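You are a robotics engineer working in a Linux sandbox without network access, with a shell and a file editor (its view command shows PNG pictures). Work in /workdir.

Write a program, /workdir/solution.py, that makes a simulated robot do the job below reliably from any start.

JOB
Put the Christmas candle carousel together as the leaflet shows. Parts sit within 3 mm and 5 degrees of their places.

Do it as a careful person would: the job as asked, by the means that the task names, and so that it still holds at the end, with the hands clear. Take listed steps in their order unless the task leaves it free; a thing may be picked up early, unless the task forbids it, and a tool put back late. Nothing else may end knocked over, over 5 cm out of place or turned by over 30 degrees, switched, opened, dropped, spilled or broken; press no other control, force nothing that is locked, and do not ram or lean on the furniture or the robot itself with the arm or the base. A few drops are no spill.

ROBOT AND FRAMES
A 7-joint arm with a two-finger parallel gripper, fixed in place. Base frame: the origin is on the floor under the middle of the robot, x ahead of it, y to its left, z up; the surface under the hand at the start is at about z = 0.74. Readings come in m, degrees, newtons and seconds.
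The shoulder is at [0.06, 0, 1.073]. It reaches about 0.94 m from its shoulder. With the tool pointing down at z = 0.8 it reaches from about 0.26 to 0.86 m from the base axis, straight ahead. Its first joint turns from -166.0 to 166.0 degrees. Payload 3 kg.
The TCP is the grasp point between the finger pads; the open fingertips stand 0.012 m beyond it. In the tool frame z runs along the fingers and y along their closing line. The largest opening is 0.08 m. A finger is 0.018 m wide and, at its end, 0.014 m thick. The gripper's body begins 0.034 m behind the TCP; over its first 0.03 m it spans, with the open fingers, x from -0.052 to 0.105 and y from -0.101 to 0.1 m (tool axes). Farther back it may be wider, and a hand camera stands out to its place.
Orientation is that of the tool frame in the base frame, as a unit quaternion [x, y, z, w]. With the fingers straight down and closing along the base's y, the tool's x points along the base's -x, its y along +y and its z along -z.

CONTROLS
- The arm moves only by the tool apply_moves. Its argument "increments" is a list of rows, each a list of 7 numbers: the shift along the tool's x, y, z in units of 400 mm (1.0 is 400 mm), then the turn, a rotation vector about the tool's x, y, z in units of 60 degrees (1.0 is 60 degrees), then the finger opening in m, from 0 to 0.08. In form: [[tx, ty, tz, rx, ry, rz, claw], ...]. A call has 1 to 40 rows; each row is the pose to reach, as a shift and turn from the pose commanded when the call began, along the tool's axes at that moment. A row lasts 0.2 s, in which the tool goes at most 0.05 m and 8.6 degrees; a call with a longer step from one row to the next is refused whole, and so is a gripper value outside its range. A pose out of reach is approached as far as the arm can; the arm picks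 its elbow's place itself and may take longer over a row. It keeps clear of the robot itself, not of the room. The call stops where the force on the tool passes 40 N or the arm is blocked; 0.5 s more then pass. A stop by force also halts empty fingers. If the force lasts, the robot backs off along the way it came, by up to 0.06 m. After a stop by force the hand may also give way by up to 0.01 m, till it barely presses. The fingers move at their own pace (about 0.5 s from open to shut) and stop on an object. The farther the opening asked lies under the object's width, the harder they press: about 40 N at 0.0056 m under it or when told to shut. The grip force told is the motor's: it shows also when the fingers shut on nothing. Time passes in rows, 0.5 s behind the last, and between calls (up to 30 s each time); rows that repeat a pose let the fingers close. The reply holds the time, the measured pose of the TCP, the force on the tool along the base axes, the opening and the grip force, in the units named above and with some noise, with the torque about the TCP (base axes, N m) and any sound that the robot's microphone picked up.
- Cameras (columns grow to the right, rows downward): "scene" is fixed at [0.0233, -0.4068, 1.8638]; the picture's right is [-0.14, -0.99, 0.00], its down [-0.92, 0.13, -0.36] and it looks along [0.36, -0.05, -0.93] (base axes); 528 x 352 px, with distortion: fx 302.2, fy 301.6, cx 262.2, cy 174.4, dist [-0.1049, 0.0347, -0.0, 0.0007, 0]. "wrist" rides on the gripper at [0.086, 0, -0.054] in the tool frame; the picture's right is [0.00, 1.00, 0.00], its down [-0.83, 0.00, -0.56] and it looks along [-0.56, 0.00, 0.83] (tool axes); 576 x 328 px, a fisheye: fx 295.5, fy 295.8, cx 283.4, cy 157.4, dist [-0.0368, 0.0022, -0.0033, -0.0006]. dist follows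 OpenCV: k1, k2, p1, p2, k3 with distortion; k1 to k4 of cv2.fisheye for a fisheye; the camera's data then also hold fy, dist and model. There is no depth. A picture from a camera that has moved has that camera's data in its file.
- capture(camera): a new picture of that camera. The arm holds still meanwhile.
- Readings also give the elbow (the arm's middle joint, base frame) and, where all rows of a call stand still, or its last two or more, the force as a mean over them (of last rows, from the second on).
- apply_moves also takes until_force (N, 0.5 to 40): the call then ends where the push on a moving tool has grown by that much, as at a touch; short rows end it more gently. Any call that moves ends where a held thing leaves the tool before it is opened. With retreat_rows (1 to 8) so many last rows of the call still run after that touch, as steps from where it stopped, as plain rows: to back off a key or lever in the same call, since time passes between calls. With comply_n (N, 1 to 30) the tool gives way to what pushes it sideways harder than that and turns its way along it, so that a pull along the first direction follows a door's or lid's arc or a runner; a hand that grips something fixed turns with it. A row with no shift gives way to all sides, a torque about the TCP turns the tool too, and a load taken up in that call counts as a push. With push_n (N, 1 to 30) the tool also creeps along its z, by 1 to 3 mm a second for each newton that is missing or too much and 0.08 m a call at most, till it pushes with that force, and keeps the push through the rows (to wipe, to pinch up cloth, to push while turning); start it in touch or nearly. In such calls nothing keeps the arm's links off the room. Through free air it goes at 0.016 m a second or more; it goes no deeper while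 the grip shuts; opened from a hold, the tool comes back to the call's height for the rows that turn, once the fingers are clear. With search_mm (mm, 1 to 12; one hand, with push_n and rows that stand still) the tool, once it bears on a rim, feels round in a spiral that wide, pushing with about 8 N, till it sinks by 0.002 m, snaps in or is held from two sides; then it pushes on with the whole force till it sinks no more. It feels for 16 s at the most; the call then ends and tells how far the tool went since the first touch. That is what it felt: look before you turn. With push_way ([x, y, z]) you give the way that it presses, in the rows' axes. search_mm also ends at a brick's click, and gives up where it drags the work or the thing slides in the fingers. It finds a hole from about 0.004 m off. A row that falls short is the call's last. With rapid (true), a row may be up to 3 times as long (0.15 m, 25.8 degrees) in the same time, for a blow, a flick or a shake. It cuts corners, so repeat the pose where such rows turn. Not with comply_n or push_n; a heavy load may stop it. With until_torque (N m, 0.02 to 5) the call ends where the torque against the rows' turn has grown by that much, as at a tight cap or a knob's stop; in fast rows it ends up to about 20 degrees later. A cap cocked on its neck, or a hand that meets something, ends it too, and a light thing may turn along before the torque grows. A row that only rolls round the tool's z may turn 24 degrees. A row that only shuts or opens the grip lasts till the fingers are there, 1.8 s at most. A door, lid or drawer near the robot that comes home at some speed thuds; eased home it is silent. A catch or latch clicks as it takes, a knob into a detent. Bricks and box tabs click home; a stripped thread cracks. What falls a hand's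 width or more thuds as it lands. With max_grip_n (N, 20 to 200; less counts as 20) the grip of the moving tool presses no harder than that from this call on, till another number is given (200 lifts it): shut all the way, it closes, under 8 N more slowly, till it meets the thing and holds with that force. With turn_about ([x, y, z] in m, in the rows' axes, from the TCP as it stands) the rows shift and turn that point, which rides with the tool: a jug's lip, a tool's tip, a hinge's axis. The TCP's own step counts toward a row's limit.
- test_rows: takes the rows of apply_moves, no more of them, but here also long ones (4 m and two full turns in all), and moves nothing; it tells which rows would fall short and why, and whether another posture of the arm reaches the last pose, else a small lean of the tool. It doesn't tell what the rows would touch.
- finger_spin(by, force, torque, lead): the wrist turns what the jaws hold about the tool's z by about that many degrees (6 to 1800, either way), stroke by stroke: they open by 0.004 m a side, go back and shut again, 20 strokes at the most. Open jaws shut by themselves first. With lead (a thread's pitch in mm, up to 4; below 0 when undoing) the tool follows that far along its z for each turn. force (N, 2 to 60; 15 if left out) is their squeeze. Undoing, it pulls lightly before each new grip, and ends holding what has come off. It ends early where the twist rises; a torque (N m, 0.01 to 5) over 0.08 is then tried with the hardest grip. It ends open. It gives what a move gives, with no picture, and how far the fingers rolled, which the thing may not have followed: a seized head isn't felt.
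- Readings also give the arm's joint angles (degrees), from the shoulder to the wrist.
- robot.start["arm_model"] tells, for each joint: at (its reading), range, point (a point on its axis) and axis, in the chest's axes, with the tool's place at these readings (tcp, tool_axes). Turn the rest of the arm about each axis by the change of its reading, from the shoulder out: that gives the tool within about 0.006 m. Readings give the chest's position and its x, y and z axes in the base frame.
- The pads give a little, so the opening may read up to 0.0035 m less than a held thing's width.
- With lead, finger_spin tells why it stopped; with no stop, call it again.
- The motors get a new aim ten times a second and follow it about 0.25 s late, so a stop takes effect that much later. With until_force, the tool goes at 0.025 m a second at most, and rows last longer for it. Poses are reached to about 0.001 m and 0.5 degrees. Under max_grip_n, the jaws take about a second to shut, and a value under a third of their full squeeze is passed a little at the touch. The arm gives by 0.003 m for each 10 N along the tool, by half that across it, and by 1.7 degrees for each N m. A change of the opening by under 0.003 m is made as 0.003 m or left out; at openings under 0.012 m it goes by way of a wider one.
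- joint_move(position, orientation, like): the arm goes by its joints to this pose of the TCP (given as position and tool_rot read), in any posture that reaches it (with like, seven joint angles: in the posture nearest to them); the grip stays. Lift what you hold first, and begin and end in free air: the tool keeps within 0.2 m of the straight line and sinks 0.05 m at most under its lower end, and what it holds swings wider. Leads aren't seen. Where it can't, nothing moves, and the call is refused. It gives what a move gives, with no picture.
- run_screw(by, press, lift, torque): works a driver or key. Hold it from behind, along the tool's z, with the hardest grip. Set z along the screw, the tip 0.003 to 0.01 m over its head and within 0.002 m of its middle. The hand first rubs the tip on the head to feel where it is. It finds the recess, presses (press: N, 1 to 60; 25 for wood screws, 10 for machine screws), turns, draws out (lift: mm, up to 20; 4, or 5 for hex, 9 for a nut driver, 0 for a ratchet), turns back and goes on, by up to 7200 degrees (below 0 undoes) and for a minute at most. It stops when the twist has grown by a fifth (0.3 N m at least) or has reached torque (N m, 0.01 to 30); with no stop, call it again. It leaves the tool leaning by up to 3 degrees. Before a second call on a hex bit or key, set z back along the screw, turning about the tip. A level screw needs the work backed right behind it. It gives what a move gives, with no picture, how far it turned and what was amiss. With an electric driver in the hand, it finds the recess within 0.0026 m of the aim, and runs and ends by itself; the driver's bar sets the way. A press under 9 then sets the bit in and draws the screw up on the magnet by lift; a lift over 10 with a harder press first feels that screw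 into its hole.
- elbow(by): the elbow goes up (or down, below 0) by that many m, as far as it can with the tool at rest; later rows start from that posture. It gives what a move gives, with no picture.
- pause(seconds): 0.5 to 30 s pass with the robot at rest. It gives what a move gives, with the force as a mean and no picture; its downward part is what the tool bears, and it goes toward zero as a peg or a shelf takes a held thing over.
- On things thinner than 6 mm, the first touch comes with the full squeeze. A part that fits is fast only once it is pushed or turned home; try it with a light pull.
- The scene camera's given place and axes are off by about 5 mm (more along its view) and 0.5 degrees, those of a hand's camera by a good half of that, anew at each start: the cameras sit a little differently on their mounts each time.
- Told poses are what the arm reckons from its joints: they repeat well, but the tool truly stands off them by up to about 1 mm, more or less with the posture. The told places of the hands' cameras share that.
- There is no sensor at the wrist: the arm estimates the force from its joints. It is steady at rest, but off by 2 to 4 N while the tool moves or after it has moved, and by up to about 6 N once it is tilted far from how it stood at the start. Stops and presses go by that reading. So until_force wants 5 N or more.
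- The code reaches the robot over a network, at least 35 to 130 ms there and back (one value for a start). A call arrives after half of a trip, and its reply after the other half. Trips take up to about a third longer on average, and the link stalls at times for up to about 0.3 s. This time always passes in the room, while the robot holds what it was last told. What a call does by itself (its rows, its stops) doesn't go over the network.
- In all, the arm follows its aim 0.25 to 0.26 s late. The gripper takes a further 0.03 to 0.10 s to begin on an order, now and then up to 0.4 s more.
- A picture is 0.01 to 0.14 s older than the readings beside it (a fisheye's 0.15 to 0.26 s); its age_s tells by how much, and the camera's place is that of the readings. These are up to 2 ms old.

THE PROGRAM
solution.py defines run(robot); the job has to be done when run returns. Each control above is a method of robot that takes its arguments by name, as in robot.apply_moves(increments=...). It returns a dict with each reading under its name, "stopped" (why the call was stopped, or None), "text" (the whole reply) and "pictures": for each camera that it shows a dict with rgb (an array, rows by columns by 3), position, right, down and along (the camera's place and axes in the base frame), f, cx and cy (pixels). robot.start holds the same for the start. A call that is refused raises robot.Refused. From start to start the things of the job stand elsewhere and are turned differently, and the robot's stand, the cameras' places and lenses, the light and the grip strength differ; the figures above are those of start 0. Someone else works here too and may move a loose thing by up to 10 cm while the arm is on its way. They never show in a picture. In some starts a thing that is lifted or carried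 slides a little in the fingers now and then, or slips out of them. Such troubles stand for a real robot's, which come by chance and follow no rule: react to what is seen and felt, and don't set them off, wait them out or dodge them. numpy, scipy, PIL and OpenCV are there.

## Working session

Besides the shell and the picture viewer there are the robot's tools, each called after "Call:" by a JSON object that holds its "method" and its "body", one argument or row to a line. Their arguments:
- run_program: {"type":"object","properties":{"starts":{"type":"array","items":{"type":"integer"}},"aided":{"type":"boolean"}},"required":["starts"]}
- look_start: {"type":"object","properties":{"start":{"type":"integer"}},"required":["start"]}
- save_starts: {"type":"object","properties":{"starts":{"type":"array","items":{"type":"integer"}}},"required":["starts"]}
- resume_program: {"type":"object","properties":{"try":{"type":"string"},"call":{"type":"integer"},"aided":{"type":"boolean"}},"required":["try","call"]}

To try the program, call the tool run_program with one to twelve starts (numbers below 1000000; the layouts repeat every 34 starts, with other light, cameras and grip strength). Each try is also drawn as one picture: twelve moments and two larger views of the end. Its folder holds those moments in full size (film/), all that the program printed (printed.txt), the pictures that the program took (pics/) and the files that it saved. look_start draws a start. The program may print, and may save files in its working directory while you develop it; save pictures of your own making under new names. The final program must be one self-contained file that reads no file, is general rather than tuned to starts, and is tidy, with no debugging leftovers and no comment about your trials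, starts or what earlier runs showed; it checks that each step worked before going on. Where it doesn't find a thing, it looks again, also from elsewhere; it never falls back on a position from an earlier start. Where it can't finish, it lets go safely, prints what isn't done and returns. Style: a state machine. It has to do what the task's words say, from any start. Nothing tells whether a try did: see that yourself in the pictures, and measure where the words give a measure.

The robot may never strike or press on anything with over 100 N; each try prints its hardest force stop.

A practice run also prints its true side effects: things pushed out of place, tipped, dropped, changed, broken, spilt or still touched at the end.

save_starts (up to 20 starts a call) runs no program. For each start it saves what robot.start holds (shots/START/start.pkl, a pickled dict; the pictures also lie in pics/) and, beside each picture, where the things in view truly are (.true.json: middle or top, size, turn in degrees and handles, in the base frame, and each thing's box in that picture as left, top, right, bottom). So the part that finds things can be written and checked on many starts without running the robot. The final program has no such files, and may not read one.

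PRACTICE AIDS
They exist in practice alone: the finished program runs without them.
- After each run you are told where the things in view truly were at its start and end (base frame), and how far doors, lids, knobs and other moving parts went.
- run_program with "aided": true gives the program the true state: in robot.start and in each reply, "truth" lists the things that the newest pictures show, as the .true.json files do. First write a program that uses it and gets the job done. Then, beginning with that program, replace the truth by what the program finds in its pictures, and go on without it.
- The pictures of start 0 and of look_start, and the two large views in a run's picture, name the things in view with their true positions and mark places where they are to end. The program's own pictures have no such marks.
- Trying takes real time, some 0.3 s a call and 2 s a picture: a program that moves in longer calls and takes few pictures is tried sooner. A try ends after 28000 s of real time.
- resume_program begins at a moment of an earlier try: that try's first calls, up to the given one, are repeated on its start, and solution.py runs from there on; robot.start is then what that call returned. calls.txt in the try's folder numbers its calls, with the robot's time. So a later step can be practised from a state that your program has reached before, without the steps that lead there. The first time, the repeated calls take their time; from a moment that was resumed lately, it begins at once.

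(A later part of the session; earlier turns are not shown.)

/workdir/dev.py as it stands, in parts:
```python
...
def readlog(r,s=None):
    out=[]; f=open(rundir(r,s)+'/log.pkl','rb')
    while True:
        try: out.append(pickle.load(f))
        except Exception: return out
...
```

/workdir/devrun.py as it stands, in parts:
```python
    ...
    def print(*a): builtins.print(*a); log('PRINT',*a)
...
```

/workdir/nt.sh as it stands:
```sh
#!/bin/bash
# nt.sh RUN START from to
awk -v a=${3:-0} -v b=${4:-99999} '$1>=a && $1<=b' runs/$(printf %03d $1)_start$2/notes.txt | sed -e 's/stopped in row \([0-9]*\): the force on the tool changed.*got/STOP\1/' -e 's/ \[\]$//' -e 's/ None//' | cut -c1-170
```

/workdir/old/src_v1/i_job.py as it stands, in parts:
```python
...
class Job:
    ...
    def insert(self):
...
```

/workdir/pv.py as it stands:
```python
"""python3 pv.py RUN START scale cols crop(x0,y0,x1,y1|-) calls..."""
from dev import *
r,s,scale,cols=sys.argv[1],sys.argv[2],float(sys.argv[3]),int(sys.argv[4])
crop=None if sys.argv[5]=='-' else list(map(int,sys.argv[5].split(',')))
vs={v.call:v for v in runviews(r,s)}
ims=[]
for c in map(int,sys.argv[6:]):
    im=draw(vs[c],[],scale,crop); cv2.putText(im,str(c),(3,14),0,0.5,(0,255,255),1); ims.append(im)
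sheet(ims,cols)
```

Call:
{"method": "run_program", "body": {
  "starts": [6,7,9,10,11,12,13,14]
}}

```text
start 6: the program ran to its end; ended at 1103 s after 698 calls; force stops 0; side effects: none; picture: runs/016_start6/film.png
truly, at the start (base frame, m): carousel base middle [0.537, 0.307, 0.777], turned 134.0 degrees; carousel turntable middle [0.374, 0.214, 0.814], turned -133.0 degrees; snowman figure middle [0.617, 0.039, 0.766], turned -30.0 degrees; carol singer figure middle [0.593, 0.119, 0.769], turned 34.0 degrees; carol singer figure middle [0.901, 0.061, 0.769], turned 60.0 degrees; carousel post middle [0.755, 0.242, 0.805], turned -43.0 degrees; small candle middle [0.716, 0.201, 0.782], turned -43.0 degrees; carousel post middle [0.791, 0.207, 0.805], turned -43.0 degrees; small candle middle [0.753, 0.166, 0.782], turned -43.0 degrees; carousel post middle [0.828, 0.173, 0.805], turned -43.0 degrees; small candle middle [0.789, 0.132, 0.782], turned -43.0 degrees; carousel post middle [0.864, 0.139, 0.805], turned -43.0 degrees; small candle middle [0.826, 0.098, 0.782], turned -43.0 degrees; carousel cross middle [0.249, 0.474, 0.745], turned 137.0 degrees; fan hub middle [0.278, 0.305, 0.751], turned -162.0 degrees; fan vane middle [0.112, 0.535, 0.747], turned 85.0 degrees
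truly, at the end (base frame, m): carousel base middle [0.537, 0.308, 0.777], turned 134.0 degrees; carousel turntable middle [0.537, 0.308, 0.836], turned 135.0 degrees; snowman figure middle [0.544, 0.278, 0.794], turned -122.0 degrees; carol singer figure middle [0.558, 0.329, 0.797], turned -150.0 degrees; carousel post middle [0.536, 0.246, 0.817], turned -115.0 degrees; small candle middle [0.479, 0.367, 0.794], turned 89.0 degrees; carousel post middle [0.599, 0.307, 0.817], turned -68.0 degrees; carousel post middle [0.538, 0.37, 0.817], turned 14.0 degrees; small candle middle [0.477, 0.249, 0.794], turned -8.0 degrees; carousel post middle [0.475, 0.308, 0.817], turned -88.0 degrees; small candle middle [0.597, 0.366, 0.794], turned -165.0 degrees; carousel cross middle [0.537, 0.308, 0.868], turned 44.0 degrees; fan hub middle [0.537, 0.308, 0.908], turned 163.0 degrees; fan vane middle [0.552, 0.244, 0.919], turned -77.0 degrees; fan vane middle [0.489, 0.263, 0.919], turned -137.0 degrees; fan vane middle [0.522, 0.371, 0.919], turned 103.0 degrees
pick: the pose is out of reach
carry: it found no way there; nothing moved
seated 20 real 1456 cpu 127

start 7: the program ran to its end; ended at 483 s after 305 calls; force stops 0; side effects: none; picture: runs/016_start7/film.png
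truly, at the start (base frame, m): carousel base middle [0.605, 0.376, 0.777], turned -39.0 degrees; carousel turntable middle [0.527, 0.179, 0.814], turned -30.0 degrees; snowman figure middle [0.876, 0.014, 0.766], turned -147.0 degrees; carol singer figure middle [0.716, 0.072, 0.769], turned 87.0 degrees; carol singer figure middle [0.866, 0.266, 0.769], turned 54.0 degrees; carousel post middle [0.745, 0.262, 0.805], turned -53.0 degrees; small candle middle [0.701, 0.228, 0.782], turned -53.0 degrees; carousel post middle [0.775, 0.222, 0.805], turned -53.0 degrees; small candle middle [0.731, 0.188, 0.782], turned -53.0 degrees; carousel post middle [0.806, 0.182, 0.805], turned -53.0 degrees; small candle middle [0.761, 0.148, 0.782], turned -53.0 degrees; carousel post middle [0.836, 0.142, 0.805], turned -53.0 degrees; small candle middle [0.791, 0.108, 0.782], turned -53.0 degrees; carousel cross middle [0.257, 0.529, 0.745], turned 37.0 degrees; fan hub middle [0.414, 0.452, 0.751], turned -46.0 degrees; fan vane middle [0.331, 0.727, 0.762], turned 45.0 degrees
truly, at the end (base frame, m): carousel base middle [0.605, 0.376, 0.777], turned -39.0 degrees; carousel turntable middle [0.605, 0.376, 0.836], turned 179.0 degrees; snowman figure middle [0.606, 0.406, 0.794], turned 83.0 degrees; carol singer figure middle [0.578, 0.361, 0.797], turned 20.0 degrees; carol singer figure middle [0.866, 0.266, 0.769], turned 54.0 degrees; carousel post middle [0.745, 0.262, 0.805], turned -53.0 degrees; small candle middle [0.701, 0.228, 0.782], turned -53.0 degrees; carousel post middle [0.775, 0.222, 0.805], turned -53.0 degrees; small candle middle [0.731, 0.188, 0.782], turned -53.0 degrees; carousel post middle [0.806, 0.182, 0.805], turned -53.0 degrees;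 small candle middle [0.761, 0.148, 0.782], turned -53.0 degrees; carousel post middle [0.836, 0.142, 0.805], turned -53.0 degrees; small candle middle [0.791, 0.108, 0.782], turned -53.0 degrees; carousel cross middle [0.257, 0.529, 0.745], turned 37.0 degrees; fan hub middle [0.414, 0.452, 0.751], turned -46.0 degrees; fan vane middle [0.331, 0.727, 0.762], turned 45.0 degrees
pick: the fingers missed the snowman
choose: there is no way to handle the singer
choose: there is no way to handle the singer
choose: there is no way to handle the singer
choose: there is no way to handle the singer
choose: there is no way to handle the singer
choose: there is no way to handle the singer
choose: there is no way to handle the singer
choose: there is no way to handle the singer
choose: there is no way to handle the singer
Not done: 1 x singer or snowman on the turntable
Not done: 4 x post on the base
Not done: 1 x cross on the base
Not done: 4 x candle on the base
Not done: 1 x hub on the turntable
Not done: 6 x vane on the hub
seated 3 real 619 cpu 119

start 9: the program ran to its end; ended at 978 s after 600 calls; force stops 0; side effects: none; picture: runs/016_start9/film.png
truly, at the start (base frame, m): carousel base middle [0.324, -0.463, 0.777], turned -54.0 degrees; carousel turntable middle [0.117, -0.346, 0.814], turned 64.0 degrees; snowman figure middle [0.041, -0.51, 0.766], turned -23.0 degrees; carol singer figure middle [0.225, -0.631, 0.769], turned 177.0 degrees; carol singer figure middle [0.185, -0.676, 0.769], turned 169.0 degrees; carousel post middle [0.164, -0.585, 0.805], turned -142.0 degrees; small candle middle [0.13, -0.541, 0.782], turned -142.0 degrees; carousel post middle [0.124, -0.616, 0.805], turned -142.0 degrees; small candle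 middle [0.09, -0.572, 0.782], turned -142.0 degrees; carousel post middle [0.085, -0.646, 0.805], turned -142.0 degrees; small candle middle [0.051, -0.602, 0.782], turned -142.0 degrees; carousel post middle [0.045, -0.677, 0.805], turned -142.0 degrees; small candle middle [0.011, -0.633, 0.782], turned -142.0 degrees; carousel cross middle [0.413, -0.056, 0.745], turned 43.0 degrees; fan hub middle [0.332, -0.125, 0.751], turned -29.0 degrees; fan vane middle [0.573, 0.01, 0.747], turned 106.0 degrees
truly, at the end (base frame, m): carousel base middle [0.324, -0.463, 0.777], turned -54.0 degrees; carousel turntable middle [0.324, -0.463, 0.836], turned -81.0 degrees; snowman figure middle [0.294, -0.467, 0.794], turned -23.0 degrees; carol singer figure middle [0.335, -0.434, 0.797], turned -52.0 degrees; carol singer figure middle [0.343, -0.486, 0.797], turned 112.0 degrees; carousel post middle [0.334, -0.401, 0.817], turned -5.0 degrees; small candle middle [0.13, -0.541, 0.782], turned -142.0 degrees; carousel post middle [0.263, -0.454, 0.817], turned 175.0 degrees; small candle middle [0.09, -0.572, 0.782], turned -142.0 degrees; carousel post middle [0.386, -0.472, 0.817], turned -76.0 degrees; small candle middle [0.051, -0.602, 0.782], turned -142.0 degrees; carousel post middle [0.315, -0.524, 0.817], turned -97.0 degrees; small candle middle [0.011, -0.633, 0.782], turned -142.0 degrees; carousel cross middle [0.413, -0.056, 0.745], turned 43.0 degrees; fan hub middle [0.332, -0.125, 0.751], turned -29.0 degrees; fan vane middle [0.573, 0.01, 0.747], turned 106.0 degrees
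align: the turntable is not where it was
align: the turntable is not where it was
align: the turntable is not where it was
align: the turntable is not where it was
choose: there is no way to handle the cross
choose: there is no way to handle the cross
choose: there is no way to handle the cross
choose: there is no way to handle the cross
choose: there is no way to handle the cross
choose: there is no way to handle the cross
choose: there is no way to handle the cross
choose: there is no way to handle the cross
choose: there is no way to handle the cross
Not done: 1 x cross on the base
Not done: 4 x candle on the base
Not done: 1 x hub on the turntable
Not done: 6 x vane on the hub
seated 8 real 1201 cpu 168

start 10: the program ran to its end; ended at 1110 s after 703 calls; force stops 1, the hardest at 40 N; side effects: none; picture: runs/016_start10/film.png
truly, at the start (base frame, m): carousel base middle [0.541, -0.098, 0.777], turned 83.0 degrees; carousel turntable middle [0.455, -0.391, 0.814], turned -44.0 degrees; snowman figure middle [0.387, -0.245, 0.766], turned 103.0 degrees; carol singer figure middle [0.451, -0.279, 0.769], turned -126.0 degrees; carol singer figure middle [0.609, -0.555, 0.769], turned 86.0 degrees; carousel post middle [0.729, -0.302, 0.805], turned -112.0 degrees; small candle middle [0.677, -0.281, 0.782], turned -112.0 degrees; carousel post middle [0.71, -0.349, 0.805], turned -112.0 degrees; small candle middle [0.658, -0.328, 0.782], turned -112.0 degrees; carousel post middle [0.691, -0.395, 0.805], turned -112.0 degrees; small candle middle [0.639, -0.374, 0.782], turned -112.0 degrees; carousel post middle [0.673, -0.441, 0.805], turned -112.0 degrees; small candle middle [0.621, -0.42, 0.782], turned -112.0 degrees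; carousel cross middle [0.367, 0.304, 0.745], turned -93.0 degrees; fan hub middle [0.48, 0.337, 0.751], turned -99.0 degrees; fan vane middle [0.729, 0.388, 0.747], turned 1.0 degrees
truly, at the end (base frame, m): carousel base middle [0.541, -0.098, 0.777], turned 83.0 degrees; carousel turntable middle [0.541, -0.098, 0.836], turned -158.0 degrees; carol singer figure middle [0.522, -0.121, 0.797], turned 142.0 degrees; carol singer figure middle [0.571, -0.102, 0.797], turned -134.0 degrees; small candle middle [0.459, -0.087, 0.794], turned -112.0 degrees; carousel post middle [0.59, -0.06, 0.817], turned -30.0 degrees; small candle middle [0.551, -0.016, 0.794], turned 48.0 degrees; carousel post middle [0.492, -0.136, 0.817], turned -94.0 degrees; carousel post middle [0.503, -0.048, 0.817], turned 67.0 degrees; small candle middle [0.623, -0.108, 0.794], turned -50.0 degrees; carousel cross middle [0.541, -0.098, 0.868], turned 173.0 degrees; fan hub middle [0.541, -0.098, 0.908], turned -129.0 degrees; fan vane middle [0.564, -0.159, 0.919], turned -69.0 degrees; fan vane middle [0.605, -0.108, 0.919], turned -9.0 degrees; fan vane middle [0.518, -0.037, 0.919], turned 111.0 degrees; fan vane middle [0.499, -0.148, 0.919], turned -130.0 degrees
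seated 20 real 1465 cpu 119

start 11: the program ran to its end; ended at 1020 s after 598 calls; force stops 0; side effects: none; picture: runs/016_start11/film.png
truly, at the start (base frame, m): carousel base middle [0.487, 0.339, 0.777], turned -44.0 degrees; carousel turntable middle [0.553, 0.07, 0.814], turned -152.0 degrees; snowman figure middle [0.324, 0.262, 0.766], turned 119.0 degrees; carol singer figure middle [0.478, 0.152, 0.769], turned -89.0 degrees; carol singer figure middle [0.639, 0.134, 0.769], turned -102.0 degrees; carousel post middle [0.735, 0.29, 0.805], turned -54.0 degrees; small candle middle [0.69, 0.257, 0.782], turned -54.0 degrees; carousel post middle [0.765, 0.249, 0.805], turned -54.0 degrees; small candle middle [0.719, 0.216, 0.782], turned -54.0 degrees; carousel post middle [0.794, 0.209, 0.805], turned -54.0 degrees; small candle middle [0.749, 0.176, 0.782], turned -54.0 degrees; carousel post middle [0.824, 0.169, 0.805], turned -54.0 degrees; small candle middle [0.778, 0.136, 0.782], turned -54.0 degrees; carousel cross middle [0.15, 0.5, 0.745], turned -35.0 degrees; fan hub middle [0.298, 0.408, 0.751], turned -130.0 degrees; fan vane middle [0.142, 0.78, 0.747], turned -125.0 degrees
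truly, at the end (base frame, m): carousel base middle [0.487, 0.339, 0.777], turned -44.0 degrees; carousel turntable middle [0.487, 0.339, 0.836], turned 158.0 degrees; snowman figure middle [0.458, 0.334, 0.794], turned -113.0 degrees; carol singer figure middle [0.506, 0.315, 0.797], turned -174.0 degrees; carol singer figure middle [0.596, 0.082, 0.769], turned 18.0 degrees; carousel post middle [0.735, 0.29, 0.805], turned -54.0 degrees; small candle middle [0.69, 0.257, 0.782], turned -54.0 degrees; carousel post middle [0.765, 0.249, 0.805], turned -54.0 degrees; small candle middle [0.719, 0.216, 0.782], turned -54.0 degrees; carousel post middle [0.794, 0.209, 0.805], turned -54.0 degrees; small candle middle [0.749, 0.176, 0.782], turned -54.0 degrees; carousel post middle [0.824, 0.169, 0.805], turned -54.0 degrees; small candle middle [0.778, 0.136, 0.782], turned -54.0 degrees; carousel cross middle [0.15, 0.5, 0.745], turned -35.0 degrees; fan hub middle [0.298, 0.408, 0.751], turned -130.0 degrees; fan vane middle [0.142, 0.78, 0.747], turned -125.0 degrees
align: the turntable is not where it was
align: the turntable is not where it was
align: the turntable is not where it was
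align: the turntable is not where it was
align: the turntable is not where it was
align: the turntable is not where it was
align: the turntable is not where it was
align: the turntable is not where it was
align: the turntable is not where it was
Not done: 1 x singer or snowman on the turntable
Not done: 4 x post on the base
Not done: 1 x cross on the base
Not done: 4 x candle on the base
Not done: 1 x hub on the turntable
Not done: 6 x vane on the hub
seated 3 real 1231 cpu 140

start 12: the program ran to its end; ended at 1534 s after 937 calls; force stops 0; side effects: none; picture: runs/016_start12/film.png
truly, at the start (base frame, m): carousel base middle [0.557, 0.332, 0.777], turned 50.0 degrees; carousel turntable middle [0.662, 0.08, 0.814], turned -37.0 degrees; snowman figure middle [0.545, 0.083, 0.766], turned 21.0 degrees; carol singer figure middle [0.646, -0.031, 0.769], turned 130.0 degrees; carol singer figure middle [0.873, 0.359, 0.769], turned 139.0 degrees; carousel post middle [0.747, 0.206, 0.805], turned -40.0 degrees; small candle middle [0.711, 0.164, 0.782], turned -40.0 degrees; carousel post middle [0.785, 0.174, 0.805], turned -40.0 degrees; small candle middle [0.749, 0.131, 0.782], turned -40.0 degrees; carousel post middle [0.823, 0.141, 0.805], turned -40.0 degrees; small candle middle [0.787, 0.099, 0.782], turned -40.0 degrees; carousel post middle [0.861, 0.109, 0.805], turned -40.0 degrees; small candle middle [0.825, 0.066, 0.782], turned -40.0 degrees; carousel cross middle [0.229, 0.515, 0.745], turned -44.0 degrees; fan hub middle [0.386, 0.409, 0.751], turned -23.0 degrees; fan vane middle [0.126, 0.644, 0.747], turned -119.0 degrees
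truly, at the end (base frame, m): carousel base middle [0.557, 0.332, 0.777], turned 50.0 degrees; carousel turntable middle [0.557, 0.332, 0.836], turned -114.0 degrees; carol singer figure middle [0.53, 0.345, 0.797], turned -47.0 degrees; carol singer figure middle [0.582, 0.35, 0.797], turned -39.0 degrees; carousel post middle [0.563, 0.271, 0.817], turned -104.0 degrees; small candle middle [0.504, 0.268, 0.794], turned -175.0 degrees; carousel post middle [0.552, 0.394, 0.817], turned -144.0 degrees; small candle middle [0.494, 0.386, 0.794], turned 109.0 degrees; carousel post middle [0.619, 0.338, 0.817], turned -13.0 degrees; carousel post middle [0.495, 0.327, 0.817], turned -58.0 degrees; small candle middle [0.611, 0.396, 0.794], turned -152.0 degrees; carousel cross middle [0.558, 0.332, 0.868], turned -130.0 degrees; fan hub middle [0.557, 0.332, 0.909], turned -18.0 degrees; fan vane middle [0.619, 0.311, 0.919], turned -18.0 degrees; fan vane middle [0.571, 0.268, 0.916], turned -78.0 degrees; fan vane middle [0.356, 0.735, 0.747], turned 158.0 degrees
carry: it found no way there; nothing moved
pick: stopped in row 6: the held thing left the tool; the commanded pose is now the measured one
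recover: the post has left the fingers
pick: stopped in row 6: the held thing left the tool; the commanded pose is now the measured one
recover: the candle has left the fingers
solution.py:1594: RuntimeWarning: invalid value encountered in arcsin
  log("PLAN", plan.part.name, plan.part.centre, plan.cost, 'seat' if plan.seat else 'TABLE', plan.grip.after[:3, 3] / MM, 'lean', np.degrees(np.arcsin(-plan.grip.after[2, 0])), 'roll', apart(plan.grip.before, plan.grip.after)[1], plan.pick_joints, plan.goal_joints)
pick: the fingers missed the vane
pick: the fingers missed the vane
pick: the fingers missed the vane
choose: there is no way to handle the vane
choose: there is no way to handle the vane
choose: there is no way to handle the vane
choose: there is no way to handle the vane
choose: there is no way to handle the vane
choose: there is no way to handle the vane
choose: there is no way to handle the vane
choose: there is no way to handle the vane
choose: there is no way to handle the vane
Not done: 3 x vane on the hub
seated 17 real 1856 cpu 217

start 13: the program ran to its end; ended at 1427 s after 871 calls; force stops 0; side effects: none; picture: runs/016_start13/film.png
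truly, at the start (base frame, m): carousel base middle [0.589, 0.367, 0.777], turned -54.0 degrees; carousel turntable middle [0.503, 0.062, 0.814], turned 52.0 degrees; snowman figure middle [0.353, 0.193, 0.766], turned 65.0 degrees; carol singer figure middle [0.621, 0.048, 0.769], turned -8.0 degrees; carol singer figure middle [0.747, 0.299, 0.769], turned -6.0 degrees; carousel post middle [0.693, 0.198, 0.805], turned -55.0 degrees; small candle middle [0.647, 0.166, 0.782], turned -55.0 degrees; carousel post middle [0.722, 0.157, 0.805], turned -55.0 degrees; small candle middle [0.676, 0.125, 0.782], turned -55.0 degrees; carousel post middle [0.75, 0.116, 0.805], turned -55.0 degrees; small candle middle [0.704, 0.084, 0.782], turned -55.0 degrees; carousel post middle [0.779, 0.074, 0.805], turned -55.0 degrees; small candle middle [0.732, 0.043, 0.782], turned -55.0 degrees; carousel cross middle [0.247, 0.465, 0.745], turned 134.0 degrees; fan hub middle [0.353, 0.344, 0.751], turned 5.0 degrees; fan vane middle [0.252, 0.74, 0.747], turned 58.0 degrees
truly, at the end (base frame, m): carousel base middle [0.589, 0.367, 0.777], turned -54.0 degrees; carousel turntable middle [0.589, 0.367, 0.836], turned -39.0 degrees; carol singer figure middle [0.579, 0.395, 0.797], turned -153.0 degrees; carol singer figure middle [0.619, 0.362, 0.797], turned 84.0 degrees; carousel post middle [0.58, 0.306, 0.817], turned -144.0 degrees; small candle middle [0.541, 0.435, 0.794], turned 73.0 degrees; carousel post middle [0.528, 0.377, 0.817], turned 98.0 degrees; small candle middle [0.638, 0.299, 0.794], turned -92.0 degrees; carousel post middle [0.651, 0.357, 0.817], turned -13.0 degrees; small candle middle [0.522, 0.318, 0.794], turned 171.0 degrees; carousel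 post middle [0.599, 0.428, 0.817], turned 7.0 degrees; carousel cross middle [0.589, 0.366, 0.868], turned 36.0 degrees; fan hub middle [0.589, 0.367, 0.908], turned -13.0 degrees; fan vane middle [0.653, 0.352, 0.919], turned -13.0 degrees; fan vane middle [0.634, 0.414, 0.919], turned 47.0 degrees; fan vane middle [0.608, 0.304, 0.919], turned -73.0 degrees
pick: the fingers missed the cross
choose: there is no way to handle the cross
choose: there is no way to handle the cross
solution.py:1594: RuntimeWarning: invalid value encountered in arcsin
  log("PLAN", plan.part.name, plan.part.centre, plan.cost, 'seat' if plan.seat else 'TABLE', plan.grip.after[:3, 3] / MM, 'lean', np.degrees(np.arcsin(-plan.grip.after[2, 0])), 'roll', apart(plan.grip.before, plan.grip.after)[1], plan.pick_joints, plan.goal_joints)
pick: the fingers missed the vane
pick: the fingers missed the vane
pick: the fingers missed the vane
seated 20 real 1778 cpu 192

start 14: the program ran to its end; ended at 1141 s after 662 calls; force stops 0; side effects: none; picture: runs/016_start14/film.png
truly, at the start (base frame, m): carousel base middle [0.462, 0.388, 0.777], turned -58.0 degrees; carousel turntable middle [0.425, 0.146, 0.814], turned -66.0 degrees; snowman figure middle [0.362, 0.241, 0.766], turned -164.0 degrees; carol singer figure middle [0.536, -0.024, 0.769], turned -31.0 degrees; carol singer figure middle [0.541, 0.071, 0.769], turned -165.0 degrees; carousel post middle [0.673, 0.312, 0.805], turned -74.0 degrees; small candle middle [0.619, 0.297, 0.782], turned -74.0 degrees; carousel post middle [0.687, 0.264, 0.805], turned -74.0 degrees; small candle middle [0.633, 0.249, 0.782], turned -74.0 degrees; carousel post middle [0.7, 0.216, 0.805], turned -74.0 degrees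; small candle middle [0.646, 0.201, 0.782], turned -74.0 degrees; carousel post middle [0.714, 0.168, 0.805], turned -74.0 degrees; small candle middle [0.66, 0.153, 0.782], turned -74.0 degrees; carousel cross middle [0.114, 0.512, 0.745], turned 124.0 degrees; fan hub middle [0.228, 0.414, 0.751], turned -122.0 degrees; fan vane middle [0.189, 0.727, 0.762], turned 45.0 degrees
truly, at the end (base frame, m): carousel base middle [0.463, 0.388, 0.777], turned -58.0 degrees; carousel turntable middle [0.463, 0.388, 0.836], turned 138.0 degrees; carol singer figure middle [0.471, 0.359, 0.797], turned -81.0 degrees; carol singer figure middle [0.482, 0.411, 0.797], turned -82.0 degrees; carousel post middle [0.476, 0.449, 0.817], turned -98.0 degrees; small candle middle [0.418, 0.458, 0.794], turned 1.0 degrees; carousel post middle [0.523, 0.375, 0.817], turned -124.0 degrees; small candle middle [0.392, 0.344, 0.794], turned 171.0 degrees; carousel post middle [0.449, 0.328, 0.817], turned 138.0 degrees; carousel post middle [0.402, 0.402, 0.817], turned 62.0 degrees; small candle middle [0.507, 0.318, 0.794], turned -103.0 degrees; carousel cross middle [0.463, 0.388, 0.868], turned 122.0 degrees; fan hub middle [0.463, 0.388, 0.908], turned -131.0 degrees; fan vane middle [0.399, 0.401, 0.919], turned 169.0 degrees; fan vane middle [0.42, 0.339, 0.919], turned -131.0 degrees; fan vane middle [0.505, 0.438, 0.919], turned 49.0 degrees
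seated 20 real 1497 cpu 126
```

```bash
cd /workdir; for s in 6 7 9 10 11 12 13 14; do echo "16 $s" > tmp/w_$s.txt; echo -n "$s: "; grep SEATED runs/016_start$s/notes.txt | awk '{printf "%s%s ", substr($3,1,2),$5}'; echo; done; python3 - <<'E'
import cv2,numpy as np
ims=[cv2.imread(f'/workdir/runs/016_start{s}/film.png')[600:] for s in (10,12)]
cv2.imwrite('/workdir/tmp/a.png',np.vstack(ims))
E
grep -n "40 N\|passed" runs/016_start10/calls.txt | head -3; python3 - <<'E'
import sys; sys.path.insert(0,'/workdir')
from dev import *
for it in readlog(16,10):
    r=it[2]
    if isinstance(r,dict) and r.get('stopped') and 'changed' not in r['stopped']: print(it[0],it[3],r['stopped'],r['contact_force'])
E
```

```text
6: tu0 sn0 si0 si1 po0 po0 po0 po0 cr0 ca0 ca0 ca0 ca0 hu0 va0 va1 va0 va0 va0 va0 
7: tu0 sn0 si0 
9: tu0 sn0 si0 si0 po0 po0 po0 po0 
10: tu0 si0 sn0 si0 po0 po0 po0 po0 cr0 ca0 ca0 ca0 ca0 hu0 va0 va1 va0 va0 va0 va0 
11: tu0 si0 sn0 
12: tu0 si0 sn0 si0 po0 po0 po0 po0 cr0 ca0 ca0 ca0 ca0 hu0 va0 va4 va0 va0 va0 
13: tu0 sn0 si0 si0 po0 po0 po0 po0 cr0 ca1 ca0 ca0 ca0 hu0 va0 va0 va0 va2 va0 va0 
14: tu0 si0 sn0 si0 po0 po0 po0 po0 cr0 ca0 ca0 ca0 ca0 hu0 va0 va0 va0 va0 va0 va0 
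apply_moves 677 stopped in row 1: the force on the tool passed its limit at 40 N (the readings are from after the stop); the commanded pose is now the measured one [-2.6, 1.9, 1.0]
```

View /workdir/tmp/a.png

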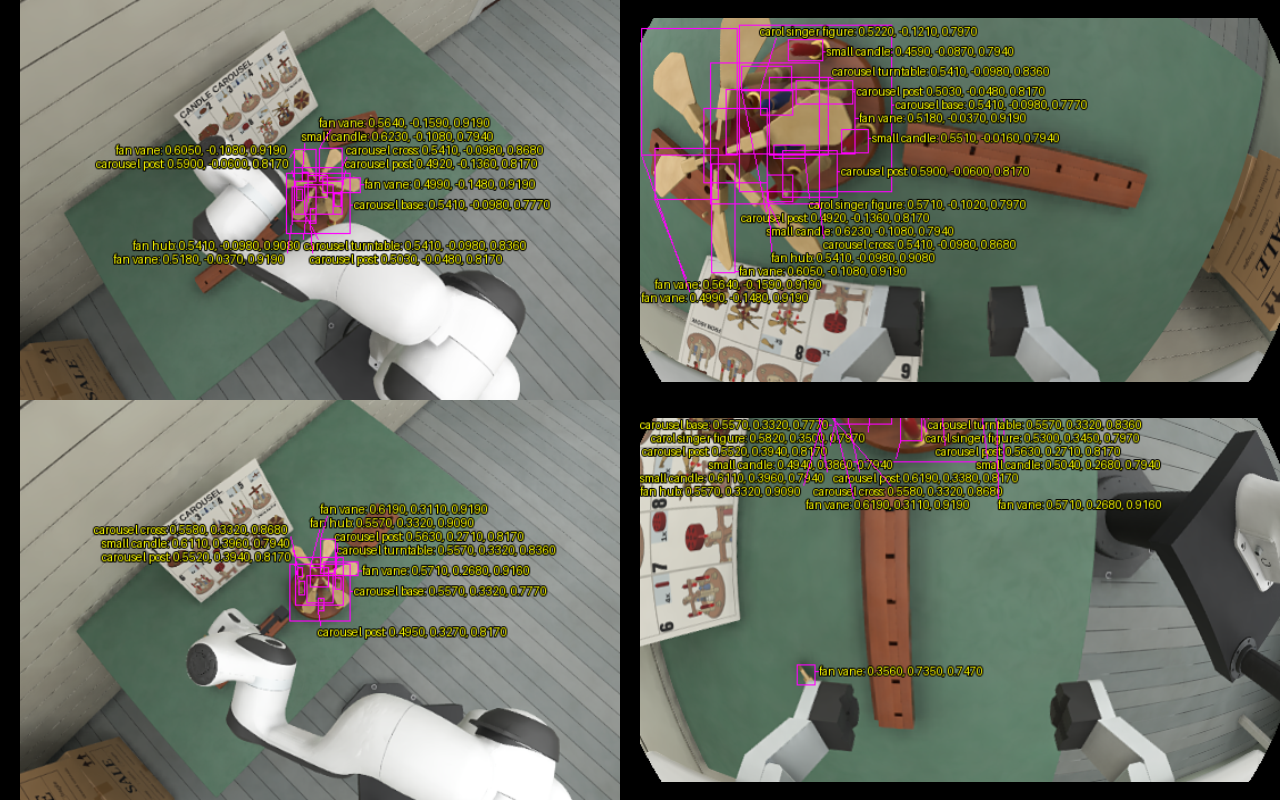

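```bash
cd /workdir && echo A; ./nt.sh 16 11 | grep -B3 "PRINT align" | cut -c1-100 | head -12;  ./nt.sh 16 9 | grep -B2 "PRINT align" | cut -c1-100 | head -6; echo F; ./nt.sh 16 10 668 680 | grep lower; echo D; ./nt.sh 16 12 560 | grep -e PLAN -e grasp -e PRINT -e lower -e UNSEAT -e found -e SEATED -e ROTOR| cut -c1-125 | head -70
```

```text
A
175 hold [0.11 -0.78 -0.08] [-1.108 -0.001 0.922] [0.53 0.59 0.59 0.59 0.00] foot [0.10 0.38 -0.09] 
178 locate base [-0.27 -0.16 -0.22] [-0.08 -0.02 0.14] 0.55
178 locate turntable [0.07 -0.09 0.08] [-0.01 -0.02 -0.27] 0.40
178 PRINT align: the turntable is not where it was
--
193 hold [0.00 -0.00 0.00] [-0.00 -0.00 -0.00] [0.59 0.59 0.59 0.59 0.00] foot [-0.00 -0.00 0.00] 17
196 locate base [-0.15 0.18 -0.17] [-0.02 -0.01 0.06] 0.56
196 locate turntable [0.10 -0.06 0.07] [-0.01 -0.01 0.06] 0.39
196 PRINT align: the turntable is not where it was
--
211 hold [0.37 -0.24 -0.37] [-0.26 0.00 0.22] [0.57 0.61 0.61 0.61 0.00] foot [0.36 0.03 -0.37] 17.2
214 locate base [0.03 0.08 -0.14] [-0.04 -0.05 0.02] 0.57
148 locate base [0.16 0.02 0.04] [-0.09 -0.05 -0.04] 0.67
148 locate turntable [-0.15 -0.09 0.10] [0.01 -0.02 0.22] 0.42
148 PRINT align: the turntable is not where it was
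--
190 locate base [0.02 -0.05 0.25] [-0.05 -0.03 -0.03] 0.68
190 locate turntable [-0.07 -0.00 -0.04] [0.00 0.01 -0.10] 0.39
F
D
561 SEATED vane pokes 0 -52.58
561 PLAN vane [0.289 0.390 0.748] 1.56 seat [22.00 0.00 15.80] lean -0.00 roll 14.00 [78 16 -8 140 -29 43 36] [37 10 0 117 -0
571 grasp 11.20 [0.28 0.62 0.45] [-0.02 0.07 0.35] [1.10 -0.13 2.05]
583 lower 6 [0.62 0.44 14.27] [-0.90 0.90 2.70] True
591 lower 6 [1.00 0.93 14.18] [-0.600 0.200 1.100] True
599 lower 6 [0.25 0.92 14.17] [0.20 0.90 0.60] True
607 lower 6 [1.66 -0.24 14.25] [-0.40 0.30 1.90] True
615 lower 6 [-1.24 0.84 8.11] [-1.90 0.90 -0.20] False
616 lower 7 [-0.94 1.14 -1.69] [-1.30 0.40 4.70] False
620 SEATED vane pokes 4 -52.32
620 PLAN vane [0.536 0.603 0.747] 2.20 seat [22.00 0.00 13.80] lean -10.00 roll 19.00 [65 48 -15 91 -24 30 -55] [36 10 -8 118
630 grasp 11.50 [-0.11 0.66 0.50] [-0.35 0.22 0.45] [0.63 0.11 1.97]
643 lower 6 [-0.17 0.65 8.13] [-1.20 0.60 0.40] False
644 lower 7 [0.53 0.15 -0.77] [-0.70 0.60 6.40] False
648 SEATED vane pokes 0 -52.42
648 PLAN vane [0.388 0.281 0.747] 3.17 seat [22.00 0.00 13.80] lean 10.00 roll 19.00 [18 13 15 163 -8 -14 -96] [29 12 5 113 -
659 grasp 11.50 [-0.93 -0.03 -0.20] [-0.03 0.10 0.25] [-1.19 0.51 0.56]
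672 lower 6 [0.22 -0.10 7.73] [-0.20 1.50 0.90] False
673 lower 7 [0.72 0.90 0.63] [0.20 -0.20 0.70] True
677 SEATED vane pokes 0 -52.70
677 PLAN vane [0.132 0.640 0.757] 7.36 TABLE [0.00 10.70 -13.00] lean nan roll 11.00 [100 65 -12 54 -27 94 -44] [67 28 1 119 
688 grasp 0.00 [0.46 0.55 -0.88] [0.32 -0.11 0.22] [1.83 -0.85 -0.50]
688 PRINT pick: the fingers missed the vane
698 PLAN vane [0.132 0.638 0.756] 7.30 TABLE [0.00 10.70 -13.00] lean nan roll 11.00 [99 65 -12 55 -27 94 -44] [67 28 1 119 2
708 grasp 0.00 [-0.08 -0.14 -0.48] [-0.01 0.02 -0.00] [1.25 -0.98 0.67]
708 PRINT pick: the fingers missed the vane
718 PLAN vane [0.132 0.639 0.757] 7.76 TABLE [0.00 10.70 -13.00] lean nan roll 11.00 [100 65 -12 55 -27 94 -44] [67 28 1 119 
728 grasp 0.00 [-1.60 -0.58 1.32] [-0.60 0.39 -0.84] [1.91 -1.28 -0.17]
728 PRINT pick: the fingers missed the vane
738 ROTOR turntable 7.62
762 ROTOR turntable 3.10
762 ROTOR hub 4.25
762 PLAN vane [0.126 0.645 0.746] 3.29 seat [22.00 0.00 15.80] lean -0.00 roll 14.00 [54 40 27 112 17 18 -185] [31 17 0 108 0
772 grasp 11.20 [-0.76 -0.78 0.56] [0.16 0.10 -0.07] [0.17 0.83 0.63]
786 lower 6 [-0.29 -0.13 7.86] [0.100 -0.300 1.000] False
787 lower 7 [0.41 0.17 -0.44] [1.80 0.70 5.50] False
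791 SEATED vane pokes 0 -52.25
791 PRINT choose: there is no way to handle the vane
800 PRINT choose: there is no way to handle the vane
808 PRINT choose: there is no way to handle the vane
840 PRINT choose: there is no way to handle the vane
848 PRINT choose: there is no way to handle the vane
856 PRINT choose: there is no way to handle the vane
864 ROTOR turntable 3.87
864 ROTOR hub 7.79
888 ROTOR hub 4.28
888 PRINT choose: there is no way to handle the vane
896 PRINT choose: there is no way to handle the vane
904 PRINT choose: there is no way to handle the vane
912 ROTOR hub 14.44
912 UNSEAT vane
912 UNSEAT vane
937 ROTOR turntable 10.52
937 PRINT Not done: 3 x vane on the hub
937 PRINT seated 17 real 1856 cpu 217
```

```bash
cd /workdir && ./nt.sh 16 12 571 620 | grep -v "locate base" | cut -c1-125; ./nt.sh 16 12 912 912 | cut -c1-125; sed -n '674,681p' runs/016_start10/calls.txt | cut -c1-200;  ./nt.sh 16 10 660 690 | cut -c1-150;  python3 pv.py 16 12 1.6 3 150,60,420,300 570 574 581 613 620 687
```

```text
571 grasp 11.20 [0.28 0.62 0.45] [-0.02 0.07 0.35] [1.10 -0.13 2.05]
574 hold [-0.75 0.92 0.45] [0.38 0.35 -1.42] [0.58 0.78 0.78 0.78 0.00] foot [-0.66 0.26 0.31] 11.20
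578 locate hub [0.821 0.551 1.110] [-0.54 1.15 -0.15] 0.87
578 hold [-1.31 -0.35 0.11] [-0.65 2.25 1.22] [0.55 0.67 0.72 0.72 0.00] foot [-0.69 0.30 -0.76] 11.20
581 locate hub [0.71 0.48 0.56] [-1.35 1.80 0.22] 0.82
581 hold [0.00 -0.00 0.00] [0.00 0.00 -0.00] [0.63 0.57 0.69 0.70 0.00] foot [0.00 -0.00 0.00] 11.20
583 lower 6 [0.62 0.44 14.27] [-0.90 0.90 2.70] True
586 locate hub [0.76 0.59 -0.20] [-1.28 1.40 -0.40] 0.79
586 hold [0.00 -0.00 0.00] [-0.00 0.00 -0.00] [0.64 0.59 0.67 0.60 0.00] foot [0.00 -0.00 0.00] 11.20
589 locate hub [0.60 0.09 0.69] [-1.66 1.51 0.22] 0.82
589 hold [0.00 -0.00 0.00] [0.00 0.00 -0.00] [0.63 0.59 0.71 0.72 0.00] foot [0.00 -0.00 0.00] 11.20
591 lower 6 [1.00 0.93 14.18] [-0.600 0.200 1.100] True
594 locate hub [0.35 0.18 -0.60] [-1.23 1.30 -0.13] 0.82
594 hold [0.00 0.00 0.00] [-0.00 -0.00 0.00] [0.64 0.59 0.67 0.59 0.00] foot [0.00 0.00 0.00] 11.20
597 locate hub [0.35 0.15 0.35] [-1.49 1.46 0.04] 0.82
597 hold [0.00 0.00 0.00] [-0.00 -0.00 0.00] [0.64 0.57 0.60 0.56 0.00] foot [0.00 0.00 0.00] 11.20
599 lower 6 [0.25 0.92 14.17] [0.20 0.90 0.60] True
602 locate hub [0.71 0.48 -0.43] [-1.07 1.33 -0.60] 0.79
602 hold [-0.00 -0.00 0.00] [-0.00 0.00 -0.00] [0.64 0.58 0.59 0.59 0.00] foot [-0.00 -0.00 0.00] 11.20
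605 locate hub [0.41 0.31 0.30] [-1.56 1.46 0.47] 0.81
605 hold [-0.00 0.00 0.00] [0.00 -0.00 0.00] [0.64 0.57 0.70 0.71 0.00] foot [-0.00 0.00 0.00] 11.20
607 lower 6 [1.66 -0.24 14.25] [-0.40 0.30 1.90] True
610 locate hub [0.19 0.29 0.23] [-1.33 1.35 -0.48] 0.83
610 hold [-0.873 -0.154 0.908] [-0.12 5.43 0.17] [0.54 0.64 0.41 0.67 0.00] foot [0.52 -0.06 -1.15] 11.20
613 locate hub [0.10 0.83 -0.29] [-1.46 1.35 0.40] 0.75
613 hold [0.47 0.19 0.14] [0.24 -0.51 -0.54] [0.68 0.72 0.75 0.74 0.00] foot [0.34 -0.07 0.33] 11.20
615 lower 6 [-1.24 0.84 8.11] [-1.90 0.90 -0.20] False
616 lower 7 [-0.94 1.14 -1.69] [-1.30 0.40 4.70] False
620 locate hub [-1.16 0.74 -2.10] [-1.54 0.23 -1.52] 0.76
620 confirm vane [0.12 0.10 0.27] [1.79 1.79 0.45] 0.85 0.85 False
620 SEATED vane pokes 4 -52.32
620 PLAN vane [0.536 0.603 0.747] 2.20 seat [22.00 0.00 13.80] lean -10.00 roll 19.00 [65 48 -15 91 -24 30 -55] [36 10 -8 118
912 locate base [0.21 -0.26 1.52] [-0.03 -0.01 -0.18] 0.79
912 locate base [0.04 0.00 -0.03] [-0.00 -0.00 0.01] 0.78
912 locate turntable [0.08 -0.08 0.09] [-0.01 0.00 -0.83] 0.82
912 locate base [-0.10 -0.01 0.09] [0.00 -0.00 -0.00] 0.79
912 locate hub [1.46 -0.42 0.14] [0.16 -0.17 14.43] 0.65
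912 ROTOR hub 14.44
912 confirm hub [1.10 0.40 -0.32] [2.57 -2.52 -4.75] 0.48 0.56 False
912 confirm vane [-1.52 -1.70 1.09] [1.69 -1.64 -11.75] 0.70 0.86 False
912 confirm vane [0.66 -4.07 -0.98] [-4.34 -2.31 -9.28] 0.18 0.69 True
912 UNSEAT vane
912 confirm vane [-0.79 -1.30 -2.80] [1.33 2.69 -9.52] 0.14 0.90 True
912 UNSEAT vane
674 1071.8 s apply_moves
675 1072.9 s pause
676 1072.9 s capture
677 1073.8 s apply_moves
678 1075.3 s apply_moves
679 1076.4 s pause
680 1076.4 s capture
681 1078.5 s apply_moves
660 locate base [0.60 0.12 1.46] [0.00 0.01 7.49] 0.55
660 locate hub [0.54 -1.81 -1.25] [-0.83 0.54 -1.39] 0.43
660 locate hub [0.36 -1.64 -1.15] [-0.47 0.43 -0.78] 0.52
660 ROTOR hub 6.81
660 hold [0.00 -0.00 -0.00] [0.00 0.00 0.00] [0.60 0.61 0.60 0.62 0.00] foot [0.00 -0.00 -0.00] 11.50
662 lower 6 [0.46 0.58 8.44] [-1.00 -0.10 0.20] False
663 lower 7 [0.86 0.08 -0.46] [-1.70 0.00 3.80] False
667 locate base [7.06 -4.19 -0.33] [-0.00 -0.01 -0.51] 0.14
667 locate hub [0.72 -1.78 -0.51] [-0.86 0.60 0.02] 0.74
667 confirm vane [1.02 0.60 -0.46] [0.80 0.18 -0.47] 0.63 0.64 False
667 SEATED vane pokes 0 -52.46
667 PLAN vane [0.425 0.117 0.746] 3.87 seat [22.00 0.00 13.80] lean -10.00 roll 19.00 [33 5 -10 158 -57 31 12] [-23 -8 5 141 13 44 102]
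672 locate vane [0.86 -0.35 0.55] [-0.93 -1.12 -0.17] 0.74
676 locate vane [-0.90 -0.58 1.87] [-0.81 0.42 -0.20] 0.68
677 grasp 11.50 [0.81 0.67 0.26] [-0.07 -0.03 0.06] [-4.39 1.63 6.32]
680 hold [-0.88 -0.36 -0.54] [-0.62 1.90 0.31] [0.69 0.76 0.74 0.81 0.00] foot [-0.31 -0.07 -1.22] 11.50
686 locate base [-0.22 -0.22 -0.12] [-0.00 0.00 -7.69] 0.60
686 locate hub [0.01 -0.14 -0.37] [-0.33 0.36 2.15] 0.61
686 locate hub [-0.16 -0.25 -0.61] [-0.20 0.09 -0.62] 0.70
686 ROTOR hub 7.56
686 hold [0.23 -0.05 -0.47] [-0.03 -0.04 0.21] [0.75 0.77 0.78 0.78 0.00] foot [0.22 0.02 -0.46] 11.50
689 locate base [-0.36 -0.17 -0.01] [-0.01 -0.00 0.09] 0.81
689 locate hub [0.035 -0.152 0.954] [-0.81 0.55 0.05] 0.76
689 hold [-0.00 -0.00 -0.00] [-0.00 -0.00 0.00] [0.63 0.65 0.67 0.67 0.00] foot [-0.00 -0.00 -0.00] 11.50
```

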